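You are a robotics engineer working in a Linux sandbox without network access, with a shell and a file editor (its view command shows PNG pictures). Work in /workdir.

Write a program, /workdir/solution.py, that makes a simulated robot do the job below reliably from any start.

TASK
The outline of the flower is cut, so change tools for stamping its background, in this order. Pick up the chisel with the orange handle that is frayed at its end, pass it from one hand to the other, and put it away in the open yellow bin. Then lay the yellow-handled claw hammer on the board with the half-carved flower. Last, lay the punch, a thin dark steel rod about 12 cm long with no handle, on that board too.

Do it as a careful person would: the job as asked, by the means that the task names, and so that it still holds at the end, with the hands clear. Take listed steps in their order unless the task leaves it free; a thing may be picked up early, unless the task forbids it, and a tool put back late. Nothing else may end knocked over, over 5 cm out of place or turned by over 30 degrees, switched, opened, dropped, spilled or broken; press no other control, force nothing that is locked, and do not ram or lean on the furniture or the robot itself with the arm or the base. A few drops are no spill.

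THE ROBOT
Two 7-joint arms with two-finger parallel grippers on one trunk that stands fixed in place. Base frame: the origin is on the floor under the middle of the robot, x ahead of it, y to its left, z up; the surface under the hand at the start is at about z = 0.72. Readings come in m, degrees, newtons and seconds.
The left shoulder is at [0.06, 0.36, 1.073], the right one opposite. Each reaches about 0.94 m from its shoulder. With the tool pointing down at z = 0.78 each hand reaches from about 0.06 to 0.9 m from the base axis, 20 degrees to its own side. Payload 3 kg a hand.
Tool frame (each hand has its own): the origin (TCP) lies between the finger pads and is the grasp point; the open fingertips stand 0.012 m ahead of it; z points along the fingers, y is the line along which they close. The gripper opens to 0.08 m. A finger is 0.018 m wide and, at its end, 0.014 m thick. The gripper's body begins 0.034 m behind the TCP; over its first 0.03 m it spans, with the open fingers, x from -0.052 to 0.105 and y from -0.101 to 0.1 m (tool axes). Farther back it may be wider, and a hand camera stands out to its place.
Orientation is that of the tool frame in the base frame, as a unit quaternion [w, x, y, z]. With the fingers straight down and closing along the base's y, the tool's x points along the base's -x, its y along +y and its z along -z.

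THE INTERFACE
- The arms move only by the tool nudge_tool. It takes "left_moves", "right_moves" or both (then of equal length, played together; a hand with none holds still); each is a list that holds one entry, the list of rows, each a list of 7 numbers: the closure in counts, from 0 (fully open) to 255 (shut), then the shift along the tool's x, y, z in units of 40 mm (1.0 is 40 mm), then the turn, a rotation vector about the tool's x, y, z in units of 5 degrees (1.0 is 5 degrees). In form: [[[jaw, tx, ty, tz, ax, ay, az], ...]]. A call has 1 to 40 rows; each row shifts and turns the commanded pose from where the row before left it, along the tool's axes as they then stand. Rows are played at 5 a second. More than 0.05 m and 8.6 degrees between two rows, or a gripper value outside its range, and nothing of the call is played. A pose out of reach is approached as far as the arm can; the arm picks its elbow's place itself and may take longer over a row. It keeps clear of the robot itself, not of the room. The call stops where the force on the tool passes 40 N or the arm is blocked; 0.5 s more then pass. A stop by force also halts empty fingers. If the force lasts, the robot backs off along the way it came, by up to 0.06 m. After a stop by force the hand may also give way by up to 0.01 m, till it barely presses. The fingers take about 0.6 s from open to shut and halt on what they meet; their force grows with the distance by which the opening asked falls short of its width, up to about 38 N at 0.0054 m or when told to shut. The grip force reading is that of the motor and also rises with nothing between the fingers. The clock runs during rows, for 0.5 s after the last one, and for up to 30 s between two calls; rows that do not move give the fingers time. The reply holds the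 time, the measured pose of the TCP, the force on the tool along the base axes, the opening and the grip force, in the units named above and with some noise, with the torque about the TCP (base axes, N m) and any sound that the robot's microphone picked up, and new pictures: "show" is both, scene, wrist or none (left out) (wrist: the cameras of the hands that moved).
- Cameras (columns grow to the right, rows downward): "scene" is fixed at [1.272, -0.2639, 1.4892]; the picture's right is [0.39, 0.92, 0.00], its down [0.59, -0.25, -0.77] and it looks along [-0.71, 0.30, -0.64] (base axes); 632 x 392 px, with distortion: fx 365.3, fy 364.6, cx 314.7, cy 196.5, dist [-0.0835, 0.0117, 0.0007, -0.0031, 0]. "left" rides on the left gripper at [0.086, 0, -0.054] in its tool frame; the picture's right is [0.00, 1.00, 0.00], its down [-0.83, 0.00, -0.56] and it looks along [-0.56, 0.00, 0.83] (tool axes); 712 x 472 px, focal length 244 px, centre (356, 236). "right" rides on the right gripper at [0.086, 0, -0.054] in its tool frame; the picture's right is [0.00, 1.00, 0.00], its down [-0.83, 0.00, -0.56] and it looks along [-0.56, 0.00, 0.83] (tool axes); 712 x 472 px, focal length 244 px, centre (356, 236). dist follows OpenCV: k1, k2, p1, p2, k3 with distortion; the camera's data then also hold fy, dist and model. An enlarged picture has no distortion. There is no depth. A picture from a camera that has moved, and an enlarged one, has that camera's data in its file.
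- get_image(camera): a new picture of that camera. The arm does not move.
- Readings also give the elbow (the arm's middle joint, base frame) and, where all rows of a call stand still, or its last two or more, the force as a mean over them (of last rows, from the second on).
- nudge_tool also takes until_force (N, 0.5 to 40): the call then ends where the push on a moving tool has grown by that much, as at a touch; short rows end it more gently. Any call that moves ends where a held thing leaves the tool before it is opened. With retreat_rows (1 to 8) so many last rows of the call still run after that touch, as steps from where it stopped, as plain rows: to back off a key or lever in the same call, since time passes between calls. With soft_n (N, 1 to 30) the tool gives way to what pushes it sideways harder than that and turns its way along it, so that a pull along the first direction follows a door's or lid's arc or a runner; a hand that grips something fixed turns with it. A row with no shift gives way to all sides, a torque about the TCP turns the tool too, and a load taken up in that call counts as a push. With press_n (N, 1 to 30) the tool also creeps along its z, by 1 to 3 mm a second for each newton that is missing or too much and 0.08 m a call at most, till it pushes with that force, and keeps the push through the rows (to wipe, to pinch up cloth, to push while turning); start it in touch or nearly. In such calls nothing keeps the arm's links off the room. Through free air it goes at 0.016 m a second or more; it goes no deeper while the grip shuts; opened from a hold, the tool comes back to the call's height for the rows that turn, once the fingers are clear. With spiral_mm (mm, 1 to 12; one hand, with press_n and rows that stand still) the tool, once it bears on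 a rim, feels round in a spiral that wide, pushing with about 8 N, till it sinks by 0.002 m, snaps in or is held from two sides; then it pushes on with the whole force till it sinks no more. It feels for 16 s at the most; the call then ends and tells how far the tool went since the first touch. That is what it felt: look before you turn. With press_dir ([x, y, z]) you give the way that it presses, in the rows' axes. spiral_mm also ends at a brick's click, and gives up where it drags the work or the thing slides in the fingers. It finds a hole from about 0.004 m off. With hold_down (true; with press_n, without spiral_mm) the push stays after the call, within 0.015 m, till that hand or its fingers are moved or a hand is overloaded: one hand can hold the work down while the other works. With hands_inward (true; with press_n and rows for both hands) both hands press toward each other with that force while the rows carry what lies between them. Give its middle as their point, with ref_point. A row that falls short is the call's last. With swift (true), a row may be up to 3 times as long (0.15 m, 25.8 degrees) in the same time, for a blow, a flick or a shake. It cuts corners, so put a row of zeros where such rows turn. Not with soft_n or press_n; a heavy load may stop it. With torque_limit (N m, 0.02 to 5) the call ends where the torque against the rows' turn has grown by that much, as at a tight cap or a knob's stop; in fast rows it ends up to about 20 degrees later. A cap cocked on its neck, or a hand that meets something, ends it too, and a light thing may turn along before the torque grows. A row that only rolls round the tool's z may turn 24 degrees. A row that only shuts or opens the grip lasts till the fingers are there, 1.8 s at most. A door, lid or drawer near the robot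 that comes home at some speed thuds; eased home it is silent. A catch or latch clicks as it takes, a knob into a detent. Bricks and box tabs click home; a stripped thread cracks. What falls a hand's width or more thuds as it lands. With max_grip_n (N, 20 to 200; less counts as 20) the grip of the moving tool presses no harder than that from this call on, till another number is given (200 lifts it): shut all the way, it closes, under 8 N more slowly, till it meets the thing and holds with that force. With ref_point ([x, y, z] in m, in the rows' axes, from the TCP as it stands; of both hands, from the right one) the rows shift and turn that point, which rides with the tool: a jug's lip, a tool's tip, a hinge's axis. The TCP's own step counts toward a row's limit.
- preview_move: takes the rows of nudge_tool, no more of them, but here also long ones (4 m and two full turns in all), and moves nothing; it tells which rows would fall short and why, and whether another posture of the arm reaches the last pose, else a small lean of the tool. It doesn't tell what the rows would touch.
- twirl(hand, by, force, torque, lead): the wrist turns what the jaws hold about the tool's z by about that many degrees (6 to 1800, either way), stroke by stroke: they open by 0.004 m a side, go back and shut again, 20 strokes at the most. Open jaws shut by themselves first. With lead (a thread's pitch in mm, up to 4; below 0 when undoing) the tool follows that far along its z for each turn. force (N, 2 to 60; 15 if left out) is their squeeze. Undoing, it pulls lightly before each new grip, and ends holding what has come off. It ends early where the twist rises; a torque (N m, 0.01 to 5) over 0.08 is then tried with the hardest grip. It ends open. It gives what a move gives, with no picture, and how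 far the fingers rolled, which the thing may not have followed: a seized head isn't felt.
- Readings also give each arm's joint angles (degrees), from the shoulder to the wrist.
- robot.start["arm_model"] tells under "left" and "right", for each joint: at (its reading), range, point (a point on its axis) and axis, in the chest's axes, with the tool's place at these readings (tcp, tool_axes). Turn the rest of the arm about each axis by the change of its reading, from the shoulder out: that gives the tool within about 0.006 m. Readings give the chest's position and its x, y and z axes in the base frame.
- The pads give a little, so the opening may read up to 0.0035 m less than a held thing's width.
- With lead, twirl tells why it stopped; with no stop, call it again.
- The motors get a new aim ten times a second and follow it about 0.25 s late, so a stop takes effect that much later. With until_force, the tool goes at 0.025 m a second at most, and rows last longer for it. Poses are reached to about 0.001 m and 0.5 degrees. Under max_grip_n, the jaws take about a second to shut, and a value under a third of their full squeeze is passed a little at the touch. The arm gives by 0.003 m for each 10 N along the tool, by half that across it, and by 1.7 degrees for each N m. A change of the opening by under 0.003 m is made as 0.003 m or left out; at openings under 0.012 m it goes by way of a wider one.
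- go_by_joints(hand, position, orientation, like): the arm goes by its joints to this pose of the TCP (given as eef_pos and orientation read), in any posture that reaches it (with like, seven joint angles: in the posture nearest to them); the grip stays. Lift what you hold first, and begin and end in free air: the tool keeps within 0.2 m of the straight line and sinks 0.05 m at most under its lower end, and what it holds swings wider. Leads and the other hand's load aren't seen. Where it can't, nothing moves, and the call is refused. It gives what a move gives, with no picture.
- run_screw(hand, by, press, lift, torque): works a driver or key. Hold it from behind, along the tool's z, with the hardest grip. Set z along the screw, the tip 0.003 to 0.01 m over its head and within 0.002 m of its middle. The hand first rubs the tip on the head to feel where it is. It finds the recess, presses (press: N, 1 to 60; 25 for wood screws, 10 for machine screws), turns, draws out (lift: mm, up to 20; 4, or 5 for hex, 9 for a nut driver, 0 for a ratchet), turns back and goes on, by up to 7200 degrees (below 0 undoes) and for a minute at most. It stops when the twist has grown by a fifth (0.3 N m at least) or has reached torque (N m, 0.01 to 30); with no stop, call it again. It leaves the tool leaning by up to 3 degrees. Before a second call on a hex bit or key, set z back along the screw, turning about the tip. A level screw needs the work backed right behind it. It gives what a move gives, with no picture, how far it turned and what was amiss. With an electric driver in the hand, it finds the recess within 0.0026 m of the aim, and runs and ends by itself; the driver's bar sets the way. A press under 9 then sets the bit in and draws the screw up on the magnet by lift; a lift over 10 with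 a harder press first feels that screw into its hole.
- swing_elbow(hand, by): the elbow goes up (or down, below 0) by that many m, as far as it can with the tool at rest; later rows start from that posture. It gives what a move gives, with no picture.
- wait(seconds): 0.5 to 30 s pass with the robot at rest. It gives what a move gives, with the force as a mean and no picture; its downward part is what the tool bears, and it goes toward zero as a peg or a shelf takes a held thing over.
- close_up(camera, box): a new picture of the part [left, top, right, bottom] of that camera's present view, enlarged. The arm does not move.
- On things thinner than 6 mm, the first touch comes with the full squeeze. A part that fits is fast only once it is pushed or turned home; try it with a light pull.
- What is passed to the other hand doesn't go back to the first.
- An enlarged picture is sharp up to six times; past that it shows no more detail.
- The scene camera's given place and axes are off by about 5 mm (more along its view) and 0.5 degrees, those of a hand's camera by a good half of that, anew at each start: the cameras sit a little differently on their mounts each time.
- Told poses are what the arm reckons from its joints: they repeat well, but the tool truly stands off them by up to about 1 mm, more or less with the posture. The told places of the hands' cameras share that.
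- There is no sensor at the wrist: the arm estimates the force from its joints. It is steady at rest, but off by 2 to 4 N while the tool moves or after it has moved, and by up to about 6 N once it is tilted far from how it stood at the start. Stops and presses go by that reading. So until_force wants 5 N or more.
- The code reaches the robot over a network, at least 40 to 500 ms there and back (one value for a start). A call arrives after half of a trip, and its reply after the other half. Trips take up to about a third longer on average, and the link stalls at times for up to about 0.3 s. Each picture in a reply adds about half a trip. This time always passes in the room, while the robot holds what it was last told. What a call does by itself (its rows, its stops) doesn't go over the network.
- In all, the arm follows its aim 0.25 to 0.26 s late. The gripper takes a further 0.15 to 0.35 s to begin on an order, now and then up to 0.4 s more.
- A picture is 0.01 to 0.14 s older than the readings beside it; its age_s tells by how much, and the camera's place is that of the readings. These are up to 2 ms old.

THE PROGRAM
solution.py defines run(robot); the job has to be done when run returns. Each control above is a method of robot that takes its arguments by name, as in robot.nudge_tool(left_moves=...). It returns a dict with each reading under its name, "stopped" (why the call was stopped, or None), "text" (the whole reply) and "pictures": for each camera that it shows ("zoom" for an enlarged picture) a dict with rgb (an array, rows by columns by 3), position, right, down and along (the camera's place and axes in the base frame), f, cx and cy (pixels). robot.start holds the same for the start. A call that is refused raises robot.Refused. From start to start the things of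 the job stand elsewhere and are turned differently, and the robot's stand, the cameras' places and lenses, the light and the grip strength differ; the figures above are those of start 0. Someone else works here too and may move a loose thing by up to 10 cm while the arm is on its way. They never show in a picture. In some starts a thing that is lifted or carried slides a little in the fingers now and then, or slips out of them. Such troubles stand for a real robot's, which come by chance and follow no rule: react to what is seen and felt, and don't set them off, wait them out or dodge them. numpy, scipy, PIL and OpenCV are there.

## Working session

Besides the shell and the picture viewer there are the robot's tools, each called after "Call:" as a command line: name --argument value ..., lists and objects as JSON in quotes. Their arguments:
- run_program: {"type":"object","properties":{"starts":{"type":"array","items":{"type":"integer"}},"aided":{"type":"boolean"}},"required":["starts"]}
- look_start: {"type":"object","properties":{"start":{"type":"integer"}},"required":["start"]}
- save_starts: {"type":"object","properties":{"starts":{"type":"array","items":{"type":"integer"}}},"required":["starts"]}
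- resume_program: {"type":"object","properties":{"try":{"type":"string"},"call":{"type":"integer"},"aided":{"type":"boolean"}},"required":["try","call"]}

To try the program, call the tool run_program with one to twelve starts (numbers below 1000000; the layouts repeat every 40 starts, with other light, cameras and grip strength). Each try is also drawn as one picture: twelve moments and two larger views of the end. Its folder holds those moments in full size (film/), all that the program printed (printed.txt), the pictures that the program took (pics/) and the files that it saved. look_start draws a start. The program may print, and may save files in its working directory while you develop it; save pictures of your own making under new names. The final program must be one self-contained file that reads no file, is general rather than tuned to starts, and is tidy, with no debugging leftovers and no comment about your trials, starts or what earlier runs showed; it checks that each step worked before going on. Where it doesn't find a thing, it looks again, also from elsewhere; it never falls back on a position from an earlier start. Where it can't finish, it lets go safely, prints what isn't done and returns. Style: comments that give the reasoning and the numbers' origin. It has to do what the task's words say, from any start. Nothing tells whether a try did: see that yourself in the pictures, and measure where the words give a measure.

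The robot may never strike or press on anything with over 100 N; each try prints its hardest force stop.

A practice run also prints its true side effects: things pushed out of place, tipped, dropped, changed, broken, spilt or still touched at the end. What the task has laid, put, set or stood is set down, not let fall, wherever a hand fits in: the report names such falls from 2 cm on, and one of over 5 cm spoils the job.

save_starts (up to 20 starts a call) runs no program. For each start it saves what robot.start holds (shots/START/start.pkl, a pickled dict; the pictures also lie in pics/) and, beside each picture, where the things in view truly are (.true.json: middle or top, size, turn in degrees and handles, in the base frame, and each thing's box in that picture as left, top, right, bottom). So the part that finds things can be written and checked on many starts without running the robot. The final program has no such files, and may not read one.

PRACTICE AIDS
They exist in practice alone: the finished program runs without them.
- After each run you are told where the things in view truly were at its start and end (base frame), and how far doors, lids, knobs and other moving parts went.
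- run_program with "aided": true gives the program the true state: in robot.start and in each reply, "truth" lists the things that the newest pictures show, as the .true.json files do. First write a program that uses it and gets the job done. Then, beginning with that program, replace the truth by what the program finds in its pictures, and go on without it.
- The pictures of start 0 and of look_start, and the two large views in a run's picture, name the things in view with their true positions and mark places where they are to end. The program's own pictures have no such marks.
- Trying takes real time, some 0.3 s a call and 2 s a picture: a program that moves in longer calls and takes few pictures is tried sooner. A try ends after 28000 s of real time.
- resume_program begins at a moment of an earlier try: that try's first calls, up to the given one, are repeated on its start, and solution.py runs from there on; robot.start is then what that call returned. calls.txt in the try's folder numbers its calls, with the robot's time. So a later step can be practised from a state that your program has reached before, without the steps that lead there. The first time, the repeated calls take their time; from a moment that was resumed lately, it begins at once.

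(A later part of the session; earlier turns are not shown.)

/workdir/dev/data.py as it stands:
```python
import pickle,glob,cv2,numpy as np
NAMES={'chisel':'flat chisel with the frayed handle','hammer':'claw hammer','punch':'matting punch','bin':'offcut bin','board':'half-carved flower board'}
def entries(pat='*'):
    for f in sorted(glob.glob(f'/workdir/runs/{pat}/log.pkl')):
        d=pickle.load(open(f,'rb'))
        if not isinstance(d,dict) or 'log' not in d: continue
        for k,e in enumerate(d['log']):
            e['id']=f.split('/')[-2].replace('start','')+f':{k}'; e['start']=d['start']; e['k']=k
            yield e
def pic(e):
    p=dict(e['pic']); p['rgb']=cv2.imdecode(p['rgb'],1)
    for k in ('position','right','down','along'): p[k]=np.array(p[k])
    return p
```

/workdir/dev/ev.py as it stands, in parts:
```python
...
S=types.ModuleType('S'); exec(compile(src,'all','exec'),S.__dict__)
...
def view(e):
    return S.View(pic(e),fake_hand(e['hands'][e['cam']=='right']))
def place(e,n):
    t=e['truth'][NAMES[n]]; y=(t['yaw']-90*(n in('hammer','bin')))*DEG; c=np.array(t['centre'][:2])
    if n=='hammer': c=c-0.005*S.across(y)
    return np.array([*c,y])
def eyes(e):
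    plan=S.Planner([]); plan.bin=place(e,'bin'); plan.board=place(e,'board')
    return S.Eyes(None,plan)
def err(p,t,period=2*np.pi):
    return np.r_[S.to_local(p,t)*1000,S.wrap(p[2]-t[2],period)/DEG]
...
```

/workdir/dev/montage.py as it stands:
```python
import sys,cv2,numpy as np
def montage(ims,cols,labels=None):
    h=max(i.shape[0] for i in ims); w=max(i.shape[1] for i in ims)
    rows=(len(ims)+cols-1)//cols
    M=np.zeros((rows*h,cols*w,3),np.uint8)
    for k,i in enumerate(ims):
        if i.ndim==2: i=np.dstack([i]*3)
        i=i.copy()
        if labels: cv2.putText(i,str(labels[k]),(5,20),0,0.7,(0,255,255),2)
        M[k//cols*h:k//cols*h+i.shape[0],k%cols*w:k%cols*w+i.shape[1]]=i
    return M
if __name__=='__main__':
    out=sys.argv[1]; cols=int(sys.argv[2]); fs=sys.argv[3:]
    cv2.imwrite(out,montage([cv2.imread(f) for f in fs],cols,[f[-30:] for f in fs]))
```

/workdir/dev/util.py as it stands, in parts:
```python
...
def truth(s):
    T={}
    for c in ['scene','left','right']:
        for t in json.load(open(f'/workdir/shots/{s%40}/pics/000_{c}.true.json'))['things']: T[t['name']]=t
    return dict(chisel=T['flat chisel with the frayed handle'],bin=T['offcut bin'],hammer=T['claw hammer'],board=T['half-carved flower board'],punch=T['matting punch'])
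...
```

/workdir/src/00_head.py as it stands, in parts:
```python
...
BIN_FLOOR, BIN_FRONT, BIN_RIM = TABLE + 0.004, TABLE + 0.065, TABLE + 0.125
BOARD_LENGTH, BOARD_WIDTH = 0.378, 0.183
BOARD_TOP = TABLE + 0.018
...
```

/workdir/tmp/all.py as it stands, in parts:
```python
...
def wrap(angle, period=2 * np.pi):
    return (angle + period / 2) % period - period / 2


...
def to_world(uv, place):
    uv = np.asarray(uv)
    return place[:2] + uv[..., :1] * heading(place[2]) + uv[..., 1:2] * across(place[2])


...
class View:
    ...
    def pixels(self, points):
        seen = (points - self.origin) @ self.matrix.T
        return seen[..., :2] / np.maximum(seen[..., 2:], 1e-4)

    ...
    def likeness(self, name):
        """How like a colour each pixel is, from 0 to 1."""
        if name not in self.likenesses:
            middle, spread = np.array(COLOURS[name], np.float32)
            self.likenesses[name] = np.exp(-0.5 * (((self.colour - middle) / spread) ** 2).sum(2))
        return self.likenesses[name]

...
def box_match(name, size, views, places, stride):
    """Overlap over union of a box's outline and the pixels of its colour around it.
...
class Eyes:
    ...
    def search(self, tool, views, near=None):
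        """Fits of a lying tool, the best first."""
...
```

```bash
cd /workdir && cat > tmp/e3.py <<'E'
import sys; sys.path.insert(0,'/workdir/dev')
from ev import *
from montage import montage
ims=[];lab=[]
for e in entries():
    if e['why']=='survey' and e['cam']=='right' and e['id'].split(':')[0] in('006_0','014_4','014_13'):
        v=view(e); rgb=pic(e)['rgb'][:,:,::-1].copy()
        b=place(e,'board')
        c=S.to_world(np.array([[1,1],[1,-1],[-1,-1],[-1,1]])*[S.BOARD_LENGTH/2,S.BOARD_WIDTH/2],b)
        q=v.pixels(np.column_stack([c,np.full(4,S.BOARD_TOP)])).astype(np.int32)
        l=(np.nan_to_num(np.clip(4*v.likeness('board')-0.6,0,1))*255).astype(np.uint8); l=np.dstack([l]*3).copy()
        cv2.polylines(l,[q],True,(0,255,0),1)
        ims+=[rgb,l]; lab+=[e['id'],'']
cv2.imwrite('tmp/a.png',montage(ims,2,lab))
E
python3 tmp/e3.py
```

```text
(no output)
```

View /workdir/tmp/a.png

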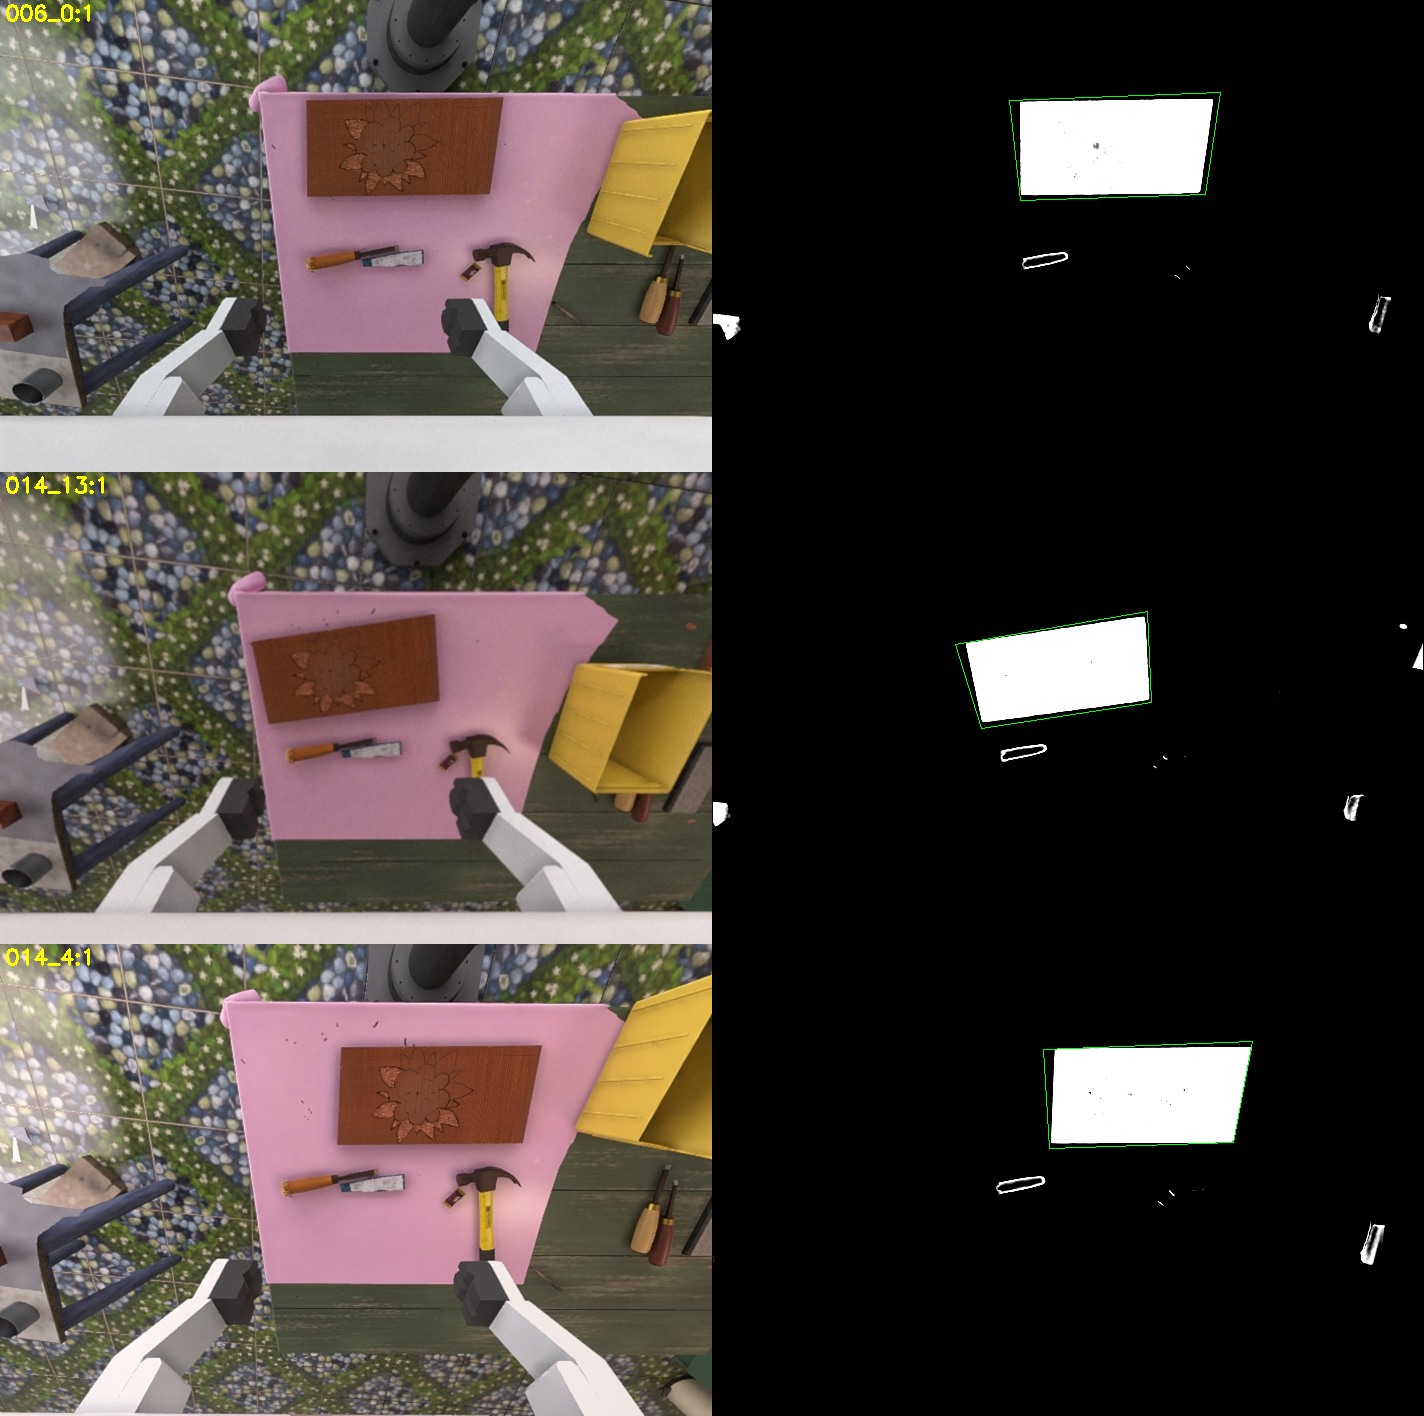

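```bash
cd /workdir && cat > tmp/e4.py <<'E'
import sys; sys.path.insert(0,'/workdir/dev')
from ev import *
import util
for s in range(0,40,4):
    T=util.truth(s); print(s,{k:(T[k]['size'],T[k]['yaw']) for k in T})
print(T['board'])
import collections
for e in entries('01[45]*'):
    if e['why']=='view' and e['cam']!='scene':
        b=place(e,'board'); hp=e['hands'][e['cam']=='right']['pose']
        if np.linalg.norm(hp[:2]-b[:2])>0.12: continue
        v=view(e)
        f=lambda P: np.array([S.box_match('board',(p[3],p[4],S.BOARD_TOP),[v],p[None,:3],3)[0] for p in P])
        from scipy.optimize import minimize
        r=minimize(lambda p:-f(p[None])[0],[*b,0.36,0.176],method='Nelder-Mead',options=dict(initial_simplex=np.array([*b,0.36,0.176])+np.vstack([np.zeros(5),np.diag([.005,.005,.03,.005,.005])]),maxfev=200))
        print(e['id'],round(-r.fun,2),err(r.x[:3],b,np.pi),r.x[3:]*1000)
E
python3 tmp/e4.py
```

```text
0 {'chisel': ([0.211, 0.038, 0.038], 100.0), 'bin': ([0.15, 0.235, 0.125], 90.0), 'hammer': ([0.128, 0.307, 0.029], 102.0), 'board': ([0.378, 0.183, 0.018], -88.0), 'punch': ([0.118, 0.01, 0.01], 54.0)}
4 {'chisel': ([0.211, 0.038, 0.038], 100.0), 'bin': ([0.15, 0.235, 0.125], 80.0), 'hammer': ([0.128, 0.307, 0.029], 102.0), 'board': ([0.378, 0.183, 0.018], -88.0), 'punch': ([0.118, 0.01, 0.01], -129.0)}
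8 {'chisel': ([0.211, 0.038, 0.038], 101.0), 'bin': ([0.15, 0.235, 0.125], 43.0), 'hammer': ([0.128, 0.307, 0.029], 102.0), 'board': ([0.378, 0.183, 0.018], 94.0), 'punch': ([0.118, 0.01, 0.01], -30.0)}
12 {'chisel': ([0.211, 0.038, 0.038], 100.0), 'bin': ([0.15, 0.235, 0.125], 98.0), 'hammer': ([0.128, 0.307, 0.029], 102.0), 'board': ([0.378, 0.183, 0.018], -91.0), 'punch': ([0.118, 0.01, 0.01], -45.0)}
16 {'chisel': ([0.211, 0.038, 0.038], 101.0), 'bin': ([0.15, 0.235, 0.125], 1.0), 'hammer': ([0.128, 0.307, 0.029], 102.0), 'board': ([0.378, 0.183, 0.018], -100.0), 'punch': ([0.118, 0.01, 0.01], 48.0)}
20 {'chisel': ([0.211, 0.038, 0.038], 101.0), 'bin': ([0.15, 0.235, 0.125], -90.0), 'hammer': ([0.128, 0.307, 0.029], 102.0), 'board': ([0.378, 0.183, 0.018], -93.0), 'punch': ([0.118, 0.01, 0.01], -162.0)}
24 {'chisel': ([0.211, 0.038, 0.038], 100.0), 'bin': ([0.15, 0.235, 0.125], -98.0), 'hammer': ([0.128, 0.307, 0.029], 102.0), 'board': ([0.378, 0.183, 0.018], -91.0), 'punch': ([0.118, 0.01, 0.01], 47.0)}
28 {'chisel': ([0.211, 0.038, 0.038], 100.0), 'bin': ([0.15, 0.235, 0.125], 176.0), 'hammer': ([0.128, 0.307, 0.029], 102.0), 'board': ([0.378, 0.183, 0.018], 106.0), 'punch': ([0.118, 0.01, 0.01], 102.0)}
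32 {'chisel': ([0.211, 0.038, 0.038], 101.0), 'bin': ([0.15, 0.235, 0.125], 42.0), 'hammer': ([0.128, 0.307, 0.029], 102.0), 'board': ([0.378, 0.183, 0.018], -91.0), 'punch': ([0.118, 0.01, 0.01], 25.0)}
36 {'chisel': ([0.211, 0.038, 0.038], 101.0), 'bin': ([0.15, 0.235, 0.125], 100.0), 'hammer': ([0.128, 0.307, 0.029], 102.0), 'board': ([0.378, 0.183, 0.018], 90.0), 'punch': ([0.118, 0.01, 0.01], -42.0)}
{'name': 'half-carved flower board', 'centre': [0.643, -0.161, 0.729], 'size': [0.378, 0.183, 0.018], 'yaw': 90.0, 'tilt': 0, 'foot_top_z': [0.72, 0.738], 'box': [316, 92, 543, 194]}
014_10:22 0.74 [ 1.73 -1.22 -0.91] [363.25 177.1 ]
014_10:28 0.72 [27.34 -4.54 -0.86] [313.36 181.91]
014_12:24 0.7 [-5.05 -1.56 -1.68] [363.88 174.52]
014_12:33 0.75 [-5.97 -0.37 -1.06] [361.89 174.43]
014_13:19 0.71 [-4.66 -0.74 -0.83] [359.4 173.5]
014_13:26 0.81 [-11.52   1.65  -0.43] [358.86 177.05]
014_3:21 0.75 [-2.56  2.73 -0.55] [373.69 173.92]
014_3:28 0.67 [-6.31  1.01 -0.31] [364.78 175.44]
014_4:19 0.71 [-2.59  3.47 -1.49] [359.65 172.75]
014_4:26 0.64 [ 1.42 -1.68 -1.78] [367.46 170.39]
014_7:42 0.94 [-4.13 -2.16 -0.52] [366.01 175.61]
015_0:20 0.73 [-2.72  0.31 -1.06] [367.59 175.19]
015_0:27 0.7 [-4.17  0.09 -1.06] [365.89 175.2 ]
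015_10:20 0.74 [ 1.88  0.06 -0.93] [363.54 176.81]
015_10:27 0.73 [27.35 -0.63 -1.05] [349.23 175.95]
015_12:20 0.76 [-6.39 -1.17 -1.7 ] [364.8  174.39]
015_12:27 0.76 [-6.32 -1.04 -1.43] [364.05 174.21]
015_3:23 0.71 [-4.98  1.96 -0.46] [366.04 173.36]
015_3:32 0.72 [-1.48  2.99 -0.58] [372.04 173.87]
```

```bash
cd /workdir && sed -i 's/BOARD_LENGTH, BOARD_WIDTH = 0.378, 0.183/BOARD_LENGTH, BOARD_WIDTH = 0.366, 0.176/' src/00_head.py && cat > tmp/e5.py <<'E'
import sys; sys.path.insert(0,'/workdir/dev')
from ev import *
n=sys.argv[1]; tool=getattr(S,n.upper())
for e in entries():
    if e['cam']=='scene' or e['why'] not in('view','pick') or any(h['load'] for h in e['hands']): continue
    t=place(e,n); v=view(e); z=e['truth'][NAMES[n]]['centre'][2]
    d=np.linalg.norm(v.origin-[*t[:2],z]); px=v.pixels(np.array([*t[:2],z]))
    if d>0.42 or abs(px[0]-356)>150 or not 60<px[1]<400 or NAMES[n] not in e['seen']: continue
    ey=eyes(e); t0=time.time(); f=ey.search(tool,[v],t)
    per=np.pi if n=='punch' else 2*np.pi
    ok=[np.linalg.norm(p[:2]-t[:2])<0.02 and abs(S.wrap(p[2]-t[2],per))<0.2 for p,s in f]
    good=[(p,s) for (p,s),o in zip(f,ok) if o]; bad=[(p,s) for (p,s),o in zip(f,ok) if not o]
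    print(e['id'],e['why'],'d=%.2f z=%.3f'%(d,z),'%.1fs'%(time.time()-t0),'TRUE',' | '.join(f"{s:.2f} {err(p,t).round(0)}" for p,s in good[:2]),'   FALSE',' | '.join(f"{s:.2f} {err(p,t).round(0)}" for p,s in bad[:2]))
E
python3 tmp/e5.py punch > tmp/o1.txt & python3 tmp/e5.py chisel > tmp/o2.txt; wait; cat tmp/o1.txt tmp/o2.txt
```

```text
006_0:13 view d=0.37 z=0.725 0.7s TRUE 0.67 [  1.   2. 179.] | 0.65 [-4.  2.  1.]    FALSE 0.46 [-143.  121.  -59.] | 0.45 [27.  1. -1.]
006_0:19 view d=0.25 z=0.725 0.7s TRUE 0.78 [-1. -1.  0.] | 0.76 [  -1.   -0. -180.]    FALSE 0.45 [ -35.   -1. -180.] | 0.42 [41. -1. -0.]
006_0:20 pick d=0.17 z=0.725 0.7s TRUE 0.74 [-1. -1. -0.] | 0.71 [ -1.  -1. 179.]    FALSE 0.47 [ 29.  -1. 179.] | 0.46 [28. -1. -1.]
006_0:24 view d=0.30 z=0.743 0.7s TRUE 0.88 [-2. -1.  1.] | 0.84 [  -2.   -2. -179.]    FALSE 0.53 [ -34.   -2. -180.] | 0.50 [-35.  -2.  -0.]
006_1:19 view d=0.25 z=0.725 0.6s TRUE 0.69 [ 2.  1. -1.] | 0.67 [  2.   1. 180.]    FALSE 0.49 [  24.    1. -180.] | 0.43 [48.  1.  1.]
006_1:20 pick d=0.19 z=0.725 0.7s TRUE 0.64 [  2.  -4. 177.] | 0.63 [-1. -3. -0.]    FALSE 0.49 [30. -3. -1.] | 0.46 [ 46.  -3. 180.]
006_1:22 view d=0.25 z=0.725 0.7s TRUE 0.68 [ 3. -1. -1.] | 0.67 [  1.  -2. 178.]    FALSE 0.46 [33. -1. -2.] | 0.44 [-34.  -0. 177.]
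006_1:23 pick d=0.19 z=0.725 0.7s TRUE 0.68 [ 2. -3. -2.] | 0.64 [  1.  -4. 178.]    FALSE 0.50 [33. -3. -1.] | 0.42 [ 45.  -3. 179.]
006_1:27 pick d=0.18 z=0.725 0.7s TRUE 0.79 [   1.    1. -179.] | 0.79 [ 2.  0. -0.]    FALSE 0.51 [-35.   1. 180.] | 0.49 [31. -0. -3.]
006_1:31 view d=0.30 z=0.743 0.7s TRUE 0.88 [ 5.  2. -0.] | 0.87 [ 5.  2. -1.]    FALSE 0.58 [-21.   2.  -2.] | 0.52 [ 27.   1. 179.]
006_2:13 view d=0.39 z=0.725 0.8s TRUE 0.55 [-14.  13. 175.] | 0.50 [-8. 13. -9.]    FALSE 0.40 [-157.  -32.  -26.] | 0.40 [-156.  -34.  153.]
006_2:19 view d=0.24 z=0.725 0.8s TRUE 0.74 [-5. -4. -1.] | 0.73 [ -4.  -4. 180.]    FALSE 0.48 [-41.  -4. 180.] | 0.48 [-40.  -3.  -2.]
006_2:20 pick d=0.18 z=0.725 0.8s TRUE 0.74 [-2. -2. -0.] | 0.73 [ -3.  -1. 180.]    FALSE 0.54 [ 16. 206. 176.] | 0.47 [ 42.  -3. 177.]
006_2:22 view d=0.25 z=0.725 0.7s TRUE 0.73 [-5. -1. -0.] | 0.72 [ -7.  -2. 179.]    FALSE 0.48 [-43.  -1. 180.] | 0.46 [-46. 173. 157.]
006_2:23 pick d=0.18 z=0.725 0.7s TRUE 0.75 [-1. -2. -0.] | 0.73 [ -1.  -2. 179.]    FALSE 0.52 [ 42. 188. 172.] | 0.49 [ 42. 190.  -7.]
006_2:27 view d=0.30 z=0.743 0.7s TRUE 0.68 [-3.  2. -1.] | 0.61 [  -6.    2. -179.]    FALSE 0.50 [27.  2.  1.] | 0.45 [-116.  -79.  180.]
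014_10:23 view d=0.25 z=0.725 0.7s TRUE 0.73 [-1.  1. -0.] | 0.73 [  -3.    1. -179.]    FALSE 0.47 [ -36.    1. -180.] | 0.45 [34.  1. -1.]
014_10:24 pick d=0.18 z=0.725 0.7s TRUE 0.76 [-1.  3.  0.] | 0.75 [  -2.    3. -179.]    FALSE 0.55 [22.  3.  0.] | 0.50 [ -35.    2. -179.]
014_10:28 view d=0.26 z=0.743 0.7s TRUE 0.83 [-5. -1.  1.] | 0.56 [  14.   -1. -180.]    FALSE 0.81 [-20.  -2. 179.] | 0.76 [-22.  -1.   1.]
014_10:29 pick d=0.18 z=0.743 0.6s TRUE 0.85 [  -2.   -0. -180.] | 0.83 [ 0. -0.  0.]    FALSE 0.56 [-23.  -1. 180.] | 0.51 [27. -0. -0.]
014_12:25 view d=0.25 z=0.725 0.6s TRUE 0.76 [-1.  1. -0.] | 0.76 [ -1.   1. 180.]    FALSE 0.49 [-38.   1.  -0.] | 0.46 [  29.    1. -179.]
014_12:26 pick d=0.15 z=0.725 0.6s TRUE 0.79 [-2. -0.  0.] | 0.77 [ -1.  -0. 180.]    FALSE 0.66 [-31.   0. 179.] | 0.48 [  29.   -0. -180.]
014_12:33 view d=0.31 z=0.743 0.6s TRUE 0.90 [-2. -1.  1.] | 0.90 [  -2.   -2. -180.]    FALSE 0.56 [  21.   -1. -180.] | 0.56 [22. -2. -0.]
014_13:12 view d=0.38 z=0.725 0.7s TRUE     FALSE 0.48 [  68.   -2. -177.] | 0.45 [68. -0.  6.]
014_13:20 view d=0.25 z=0.725 0.8s TRUE 0.54 [ 4. -3.  1.]    FALSE 0.49 [  24.   -2. -180.] | 0.47 [ -20.   -5. -177.]
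014_13:21 pick d=0.18 z=0.725 0.7s TRUE 0.57 [ 4. -5.  4.] | 0.55 [ -17.   -7. -173.]    FALSE 0.48 [42. -3.  2.] | 0.44 [-92. 120. -22.]
014_13:26 view d=0.31 z=0.743 0.7s TRUE 0.72 [-1.  1. -1.] | 0.72 [-1.  1. -1.]    FALSE 0.49 [  33.    1. -179.] | 0.39 [46. -1. -3.]
014_3:22 view d=0.25 z=0.725 0.7s TRUE 0.73 [-4. -1.  0.] | 0.72 [ -4.  -1. 180.]    FALSE 0.52 [-38.  -1. 180.] | 0.52 [-38.  -1.  -0.]
014_3:23 pick d=0.18 z=0.725 0.7s TRUE 0.74 [-3. -0.  0.] | 0.70 [  -2.   -0. -180.]    FALSE 0.49 [30. -0. -1.] | 0.47 [-49. 177. 164.]
014_3:28 view d=0.30 z=0.743 0.7s TRUE 0.85 [-7.  3.  1.] | 0.82 [ -6.   3. 180.]    FALSE 0.63 [ -38.    2. -179.] | 0.60 [-37.   3.  -0.]
014_4:13 view d=0.39 z=0.725 0.7s TRUE 0.55 [15.  5. -0.] | 0.52 [ 16.   4. 180.]    FALSE 0.31 [  80.   96. -140.] | 0.31 [ 109.  120. -141.]
014_4:20 view d=0.25 z=0.725 0.7s TRUE 0.61 [3. 3. 0.] | 0.59 [  1.   3. 180.]    FALSE 0.36 [38.  4.  2.] | 0.36 [-34.   3. 179.]
014_4:21 pick d=0.18 z=0.725 0.7s TRUE 0.62 [1. 3. 1.] | 0.60 [   1.    3. -180.]    FALSE 0.42 [-21.   3. 180.] | 0.41 [29.  3.  1.]
014_4:26 view d=0.32 z=0.743 0.6s TRUE 0.64 [-7.  0.  0.] | 0.62 [ -6.   0. 180.]    FALSE 0.47 [-50.   0. 180.] | 0.41 [-1. 43. 13.]
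014_7:36 view d=0.25 z=0.725 0.6s TRUE 0.67 [ 2. -2.  0.] | 0.64 [   1.   -2. -180.]    FALSE 0.42 [ -38.   -3. -179.] | 0.42 [178. 190. -86.]
014_7:37 pick d=0.20 z=0.725 0.7s TRUE 0.70 [ 1. -1. -1.] | 0.67 [  -4.   -1. -178.]    FALSE 0.49 [33. -0.  2.] | 0.48 [  29.    0. -177.]
014_7:42 view d=0.30 z=0.743 0.7s TRUE 0.88 [1. 0. 0.] | 0.85 [   1.    0. -179.]    FALSE 0.51 [-26.  -0.   0.] | 0.49 [37.  1.  1.]
015_0:14 view d=0.37 z=0.725 0.7s TRUE 0.67 [  -0.    2. -179.] | 0.66 [-1.  2.  0.]    FALSE 0.48 [-142.  119.  -59.] | 0.46 [-123.   92.  126.]
015_0:21 view d=0.24 z=0.725 0.7s TRUE 0.77 [-0. -1.  0.] | 0.76 [  -3.   -1. -180.]    FALSE 0.48 [ -25.   -1. -180.] | 0.47 [-25.  -1.   0.]
015_0:22 pick d=0.18 z=0.725 0.7s TRUE 0.74 [-1. -0. -0.] | 0.72 [ -3.  -0. 179.]    FALSE 0.44 [ 30.  -1. 179.] | 0.43 [29. -1. -1.]
015_0:27 view d=0.30 z=0.743 0.5s TRUE 0.90 [-2. -1. -0.] | 0.88 [ -3.  -1. 180.]    FALSE 0.57 [-47.  -1. 179.] | 0.55 [-46.  -1.  -0.]
015_10:21 view d=0.25 z=0.725 0.6s TRUE 0.75 [-3.  1.  0.] | 0.74 [  -3.    1. -180.]    FALSE 0.47 [-38.   1.  -1.] | 0.46 [-38.   1. 178.]
015_10:22 pick d=0.18 z=0.725 0.6s TRUE 0.77 [-1.  2. -0.] | 0.75 [  -2.    3. -179.]    FALSE 0.51 [  20.    3. -179.] | 0.49 [ -37.    3. -179.]
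015_12:21 view d=0.25 z=0.725 0.7s TRUE 0.80 [-0. -0.  0.] | 0.80 [ -1.   0. 180.]    FALSE 0.55 [-26.   0. 178.] | 0.52 [-25.   0.  -1.]
015_12:22 pick d=0.15 z=0.725 0.7s TRUE 0.77 [ -0.  -1. 179.] | 0.77 [-1. -1.  0.]    FALSE 0.67 [-22.  -1. 179.] | 0.42 [41. -2. -2.]
015_12:27 view d=0.30 z=0.744 0.7s TRUE 0.91 [ -4.  -2. 180.] | 0.90 [-3. -2. -0.]    FALSE 0.51 [ -36.   -2. -180.] | 0.50 [30. -2. -0.]
015_3:24 view d=0.25 z=0.725 0.8s TRUE 0.75 [-2. -1.  1.] | 0.71 [  -2.   -1. -180.]    FALSE 0.55 [ -45.   -2. -178.] | 0.52 [-43.  -1.  -1.]
015_3:25 pick d=0.18 z=0.725 0.5s TRUE 0.77 [-3.  0.  0.] | 0.76 [  -2.    0. -180.]    FALSE 0.49 [22.  0. -2.] | 0.47 [-105.  161.  156.]
015_3:26 view d=0.25 z=0.725 0.5s TRUE 0.69 [-3.  0.  1.] | 0.69 [  -4.   -0. -178.]    FALSE 0.40 [137.  81. -20.] | 0.39 [36. -0. -1.]
015_3:27 pick d=0.18 z=0.725 0.6s TRUE 0.66 [  -6.   -0. -177.] | 0.64 [-2. -1.  3.]    FALSE 0.54 [21.  0. -0.] | 0.52 [  21.    0. -180.]
015_3:32 view d=0.31 z=0.743 0.6s TRUE 0.82 [-5.  4. -0.] | 0.80 [  -6.    4. -179.]    FALSE 0.53 [30.  4.  1.] | 0.49 [  30.    5. -178.]
006_0:2 view d=0.31 z=0.734 1.4s TRUE 0.80 [-2.  2.  0.]    FALSE 0.38 [25.  2. -0.] | 0.34 [-94.   4. 178.]
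006_0:3 pick d=0.20 z=0.734 1.3s TRUE 0.63 [ 3. -0. -0.]    FALSE 0.37 [23. -1. -1.] | 0.36 [ -99.   -5. -173.]
006_0:12 view d=0.31 z=0.736 1.4s TRUE 0.36 [-0. -5.  3.]    FALSE 0.25 [-90.  -2. 175.] | 0.24 [ -57.  -10. -166.]
006_1:2 view d=0.31 z=0.734 1.4s TRUE 0.81 [-2.  1.  0.]    FALSE 0.40 [27.  2. -0.] | 0.39 [-20.   1.   0.]
006_1:3 pick d=0.20 z=0.734 1.2s TRUE 0.68 [ 1.  3. -1.] | 0.41 [-15.   2.  -0.]    FALSE 0.32 [41.  2. -0.] | 0.30 [ -78.    1. -177.]
006_1:12 view d=0.31 z=0.736 1.4s TRUE 0.24 [ 4.  4. -2.]    FALSE 0.19 [-101.   13.  167.] | 0.19 [247.  31.  41.]
006_2:2 view d=0.31 z=0.734 1.3s TRUE 0.76 [-2. -0.  0.] | 0.37 [19.  1. -1.]    FALSE 0.36 [-24.   1.   0.] | 0.33 [-97.   3. 173.]
006_2:3 pick d=0.20 z=0.734 1.4s TRUE 0.64 [ 5. -2. -1.] | 0.63 [ 3. -1. -0.]    FALSE 0.39 [ -96.   -5. -174.] | 0.35 [32. -2. -0.]
006_2:12 view d=0.32 z=0.736 1.2s TRUE 0.35 [-8. -1.  1.] | 0.19 [19. -3.  2.]    FALSE 0.22 [-89.   6. 172.] | 0.20 [-138.  165.  154.]
014_10:2 view d=0.31 z=0.734 1.3s TRUE 0.73 [-1. -0.  0.] | 0.41 [19. -0.  0.]    FALSE 0.35 [ -97.   -2. -179.] | 0.33 [-29.  -1.   0.]
014_10:3 pick d=0.20 z=0.734 1.1s TRUE 0.63 [ 1.  0. -0.] | 0.58 [10. -0.  0.]    FALSE 0.34 [ -90.   -2. -175.] | 0.29 [-113.    1.  178.]
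014_10:11 view d=0.31 z=0.736 1.2s TRUE 0.42 [-1.  6.  0.]    FALSE 0.31 [ -88.    3. -176.] | 0.24 [-39.  97.  79.]
014_10:12 view d=0.30 z=0.736 1.2s TRUE 0.33 [-10.  -2.  -4.]    FALSE 0.29 [ -99.   -3. -173.] | 0.25 [ -88.   -4. -172.]
014_10:13 view d=0.31 z=0.736 1.5s TRUE 0.35 [-4. -1. -1.]    FALSE 0.30 [ -99.   -3. -172.] | 0.22 [-35.  96.  82.]
014_10:14 view d=0.31 z=0.736 1.5s TRUE 0.37 [-4. -1. -1.]    FALSE 0.29 [ -90.   -1. -175.] | 0.22 [-39.  96.  83.]
014_10:15 view d=0.31 z=0.736 1.5s TRUE 0.36 [-2.  4.  0.]    FALSE 0.27 [ -93.   -2. -174.] | 0.22 [18. 15. 14.]
014_12:2 view d=0.30 z=0.734 1.5s TRUE 0.81 [ 2.  1. -0.] | 0.38 [-19.  -0.   1.]    FALSE 0.44 [24.  0.  1.] | 0.36 [-93.   2. 175.]
014_12:3 pick d=0.20 z=0.734 1.2s TRUE 0.65 [8. 4. 0.]    FALSE 0.35 [37.  5. -0.] | 0.34 [-97.   5. 177.]
014_12:19 pick d=0.13 z=0.748 1.0s TRUE     FALSE 0.27 [108.  -1. 179.] | 0.20 [-23.  89.  96.]
014_13:2 view d=0.31 z=0.734 1.1s TRUE 0.74 [-2.  0.  0.]    FALSE 0.37 [20.  1. -0.] | 0.33 [ -95.   -4. -171.]
014_13:3 pick d=0.20 z=0.734 1.4s TRUE 0.59 [10. -0.  0.]    FALSE 0.34 [34. -0. -0.] | 0.33 [-93.   0. 178.]
014_13:12 view d=0.31 z=0.736 1.4s TRUE 0.43 [-0. -0. -0.]    FALSE 0.46 [-94.  -5. 177.] | 0.31 [-115.    3.  172.]
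014_13:20 view d=0.30 z=0.736 0.9s TRUE     FALSE 0.30 [145.   5.  10.] | 0.27 [187. 134. 173.]
014_13:21 pick d=0.30 z=0.736 1.0s TRUE     FALSE 0.34 [144.  99. 169.] | 0.28 [146.   1.  12.]
014_3:2 view d=0.30 z=0.734 1.3s TRUE 0.80 [-2. -3. -0.] | 0.43 [18. -2. -0.]    FALSE 0.39 [-97.  -3. 179.] | 0.38 [-26.  -3.  -1.]
014_3:3 pick d=0.20 z=0.734 1.3s TRUE 0.65 [11. -0. -0.] | 0.32 [-16.   1.  -1.]    FALSE 0.40 [33.  0. -1.] | 0.36 [ -90.   -1. -175.]
014_3:14 view d=0.31 z=0.736 1.2s TRUE 0.44 [-5. -2. -2.]    FALSE 0.24 [-99.   7. 178.] | 0.24 [-208.   19.  170.]
014_4:2 view d=0.31 z=0.734 1.2s TRUE 0.75 [-1. -2.  0.]    FALSE 0.36 [-97.   1. 176.] | 0.33 [32. -2.  0.]
014_4:3 pick d=0.20 z=0.734 1.2s TRUE 0.63 [ 4.  1. -1.] | 0.62 [ 4.  1. -1.]    FALSE 0.40 [35.  1. -0.] | 0.37 [ -90.   -0. -177.]
014_4:12 view d=0.32 z=0.736 1.2s TRUE 0.37 [-3. -3.  1.]    FALSE 0.25 [-97.  -5. 174.] | 0.15 [25.  2. 11.]
014_7:2 view d=0.31 z=0.734 1.2s TRUE 0.82 [1. 3. 1.]    FALSE 0.40 [32.  3.  0.] | 0.37 [-24.   3.   0.]
014_7:3 pick d=0.20 z=0.734 1.1s TRUE 0.69 [6. 2. 1.]    FALSE 0.41 [29.  2.  0.] | 0.34 [-23.   1.   0.]
014_7:5 view d=0.31 z=0.734 1.3s TRUE 0.82 [1. 1. 0.] | 0.44 [19.  1.  0.]    FALSE 0.37 [-24.   0.   0.] | 0.31 [ -97.   -3. -173.]
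014_7:6 pick d=0.20 z=0.734 1.3s TRUE 0.64 [ 0. -1.  1.]    FALSE 0.40 [30.  1.  0.] | 0.37 [ -98.   -5. -172.]
014_7:25 pick d=0.18 z=0.758 1.0s TRUE 0.50 [ 5. -4.  4.]    FALSE 0.49 [35. -2.  0.] | 0.46 [ -77.  -10. -175.]
014_7:26 view d=0.31 z=0.747 1.0s TRUE 0.66 [ 0. -1. -2.]    FALSE 0.41 [31. -3. -1.] | 0.35 [ -93.   -0. -180.]
014_7:27 pick d=0.18 z=0.747 0.8s TRUE     FALSE 0.46 [20. -7. -4.] | 0.41 [-11. -22. -17.]
014_7:28 view d=0.31 z=0.747 0.9s TRUE 0.68 [ 1. -2. -2.]    FALSE 0.41 [30. -3. -1.] | 0.36 [ -93.   -2. -179.]
014_7:29 pick d=0.18 z=0.747 1.0s TRUE     FALSE 0.50 [38. -8. -4.] | 0.44 [ -94.   -2. -180.]
014_7:30 view d=0.31 z=0.747 1.0s TRUE 0.71 [ 3. -1. -2.]    FALSE 0.42 [33. -2. -1.] | 0.37 [ -93.   -2. -179.]
014_7:31 pick d=0.18 z=0.747 0.9s TRUE     FALSE 0.49 [39. -7. -3.] | 0.45 [20. -7. -3.]
014_7:32 view d=0.31 z=0.747 0.8s TRUE 0.67 [ 2. -2. -1.] | 0.60 [-4. -3. -0.]    FALSE 0.42 [32. -3. -1.] | 0.34 [ -93.   -3. -179.]
014_7:33 pick d=0.17 z=0.747 0.9s TRUE     FALSE 0.50 [39. -8. -3.] | 0.42 [-94.  -2. 177.]
014_7:34 view d=0.31 z=0.747 1.3s TRUE 0.66 [ 2. -2. -1.]    FALSE 0.50 [22. -3. -1.] | 0.35 [ -94.   -2. -179.]
014_7:35 pick d=0.17 z=0.747 1.3s TRUE 0.45 [18. -6. -3.]    FALSE 0.47 [42. -7. -3.] | 0.45 [ -94.   -4. -179.]
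015_0:2 view d=0.31 z=0.734 1.2s TRUE 0.77 [-1.  3. -0.]    FALSE 0.36 [-28.   3.   0.] | 0.33 [-94.   4. 178.]
015_0:3 pick d=0.20 z=0.734 1.0s TRUE 0.71 [ 2. -0. -0.]    FALSE 0.40 [26. -1. -0.] | 0.37 [-21.  -0.  -0.]
015_0:13 view d=0.32 z=0.736 1.2s TRUE 0.36 [-0.  5.  1.]    FALSE 0.22 [-90.   6. 178.] | 0.21 [-169.  135.  165.]
015_10:2 view d=0.31 z=0.734 1.2s TRUE 0.73 [-2.  0. -0.] | 0.42 [18.  0.  0.]    FALSE 0.35 [-101.   -1. -178.] | 0.33 [-25.  -1.   0.]
015_10:3 pick d=0.20 z=0.734 1.3s TRUE 0.66 [ 2. -0.  1.]    FALSE 0.45 [26.  1.  0.] | 0.34 [ -90.    0. -180.]
015_10:13 view d=0.31 z=0.737 1.4s TRUE 0.38 [-3.  2.  3.]    FALSE 0.26 [ -97.    3. -174.] | 0.21 [-128.  -16. -163.]
015_12:2 view d=0.31 z=0.734 1.2s TRUE 0.80 [2. 0. 0.]    FALSE 0.44 [24.  0.  0.] | 0.35 [-94.   2. 177.]
015_12:3 pick d=0.20 z=0.734 1.3s TRUE 0.71 [2. 5. 0.]    FALSE 0.40 [36.  5. -0.] | 0.31 [-29.   5.   0.]
015_12:13 view d=0.32 z=0.736 1.2s TRUE 0.45 [-3.  3.  1.]    FALSE 0.32 [-89.   2. 179.] | 0.25 [ -90. -171.   13.]
015_3:2 view d=0.31 z=0.734 1.4s TRUE 0.80 [-2. -3. -0.] | 0.41 [16. -4.  1.]    FALSE 0.38 [-22.  -3.  -1.] | 0.34 [ -97.   -4. -174.]
015_3:3 pick d=0.20 z=0.734 1.3s TRUE 0.71 [ 3.  0. -1.]    FALSE 0.39 [42.  0. -1.] | 0.36 [ -85.    1. -178.]
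015_3:5 view d=0.31 z=0.734 0.9s TRUE 0.66 [ 3.  1. -0.]    FALSE 0.36 [ -89.   -0. -178.] | 0.28 [-33.   0.  -0.]
015_3:6 pick d=0.20 z=0.734 0.9s TRUE 0.64 [6. 1. 0.]    FALSE 0.37 [28. -1. -1.] | 0.29 [-118.    9.  174.]
015_3:16 view d=0.32 z=0.736 1.1s TRUE 0.40 [ 1. -4.  1.]    FALSE 0.27 [-89.  -8. 180.] | 0.19 [ -69.   -4. -177.]
```

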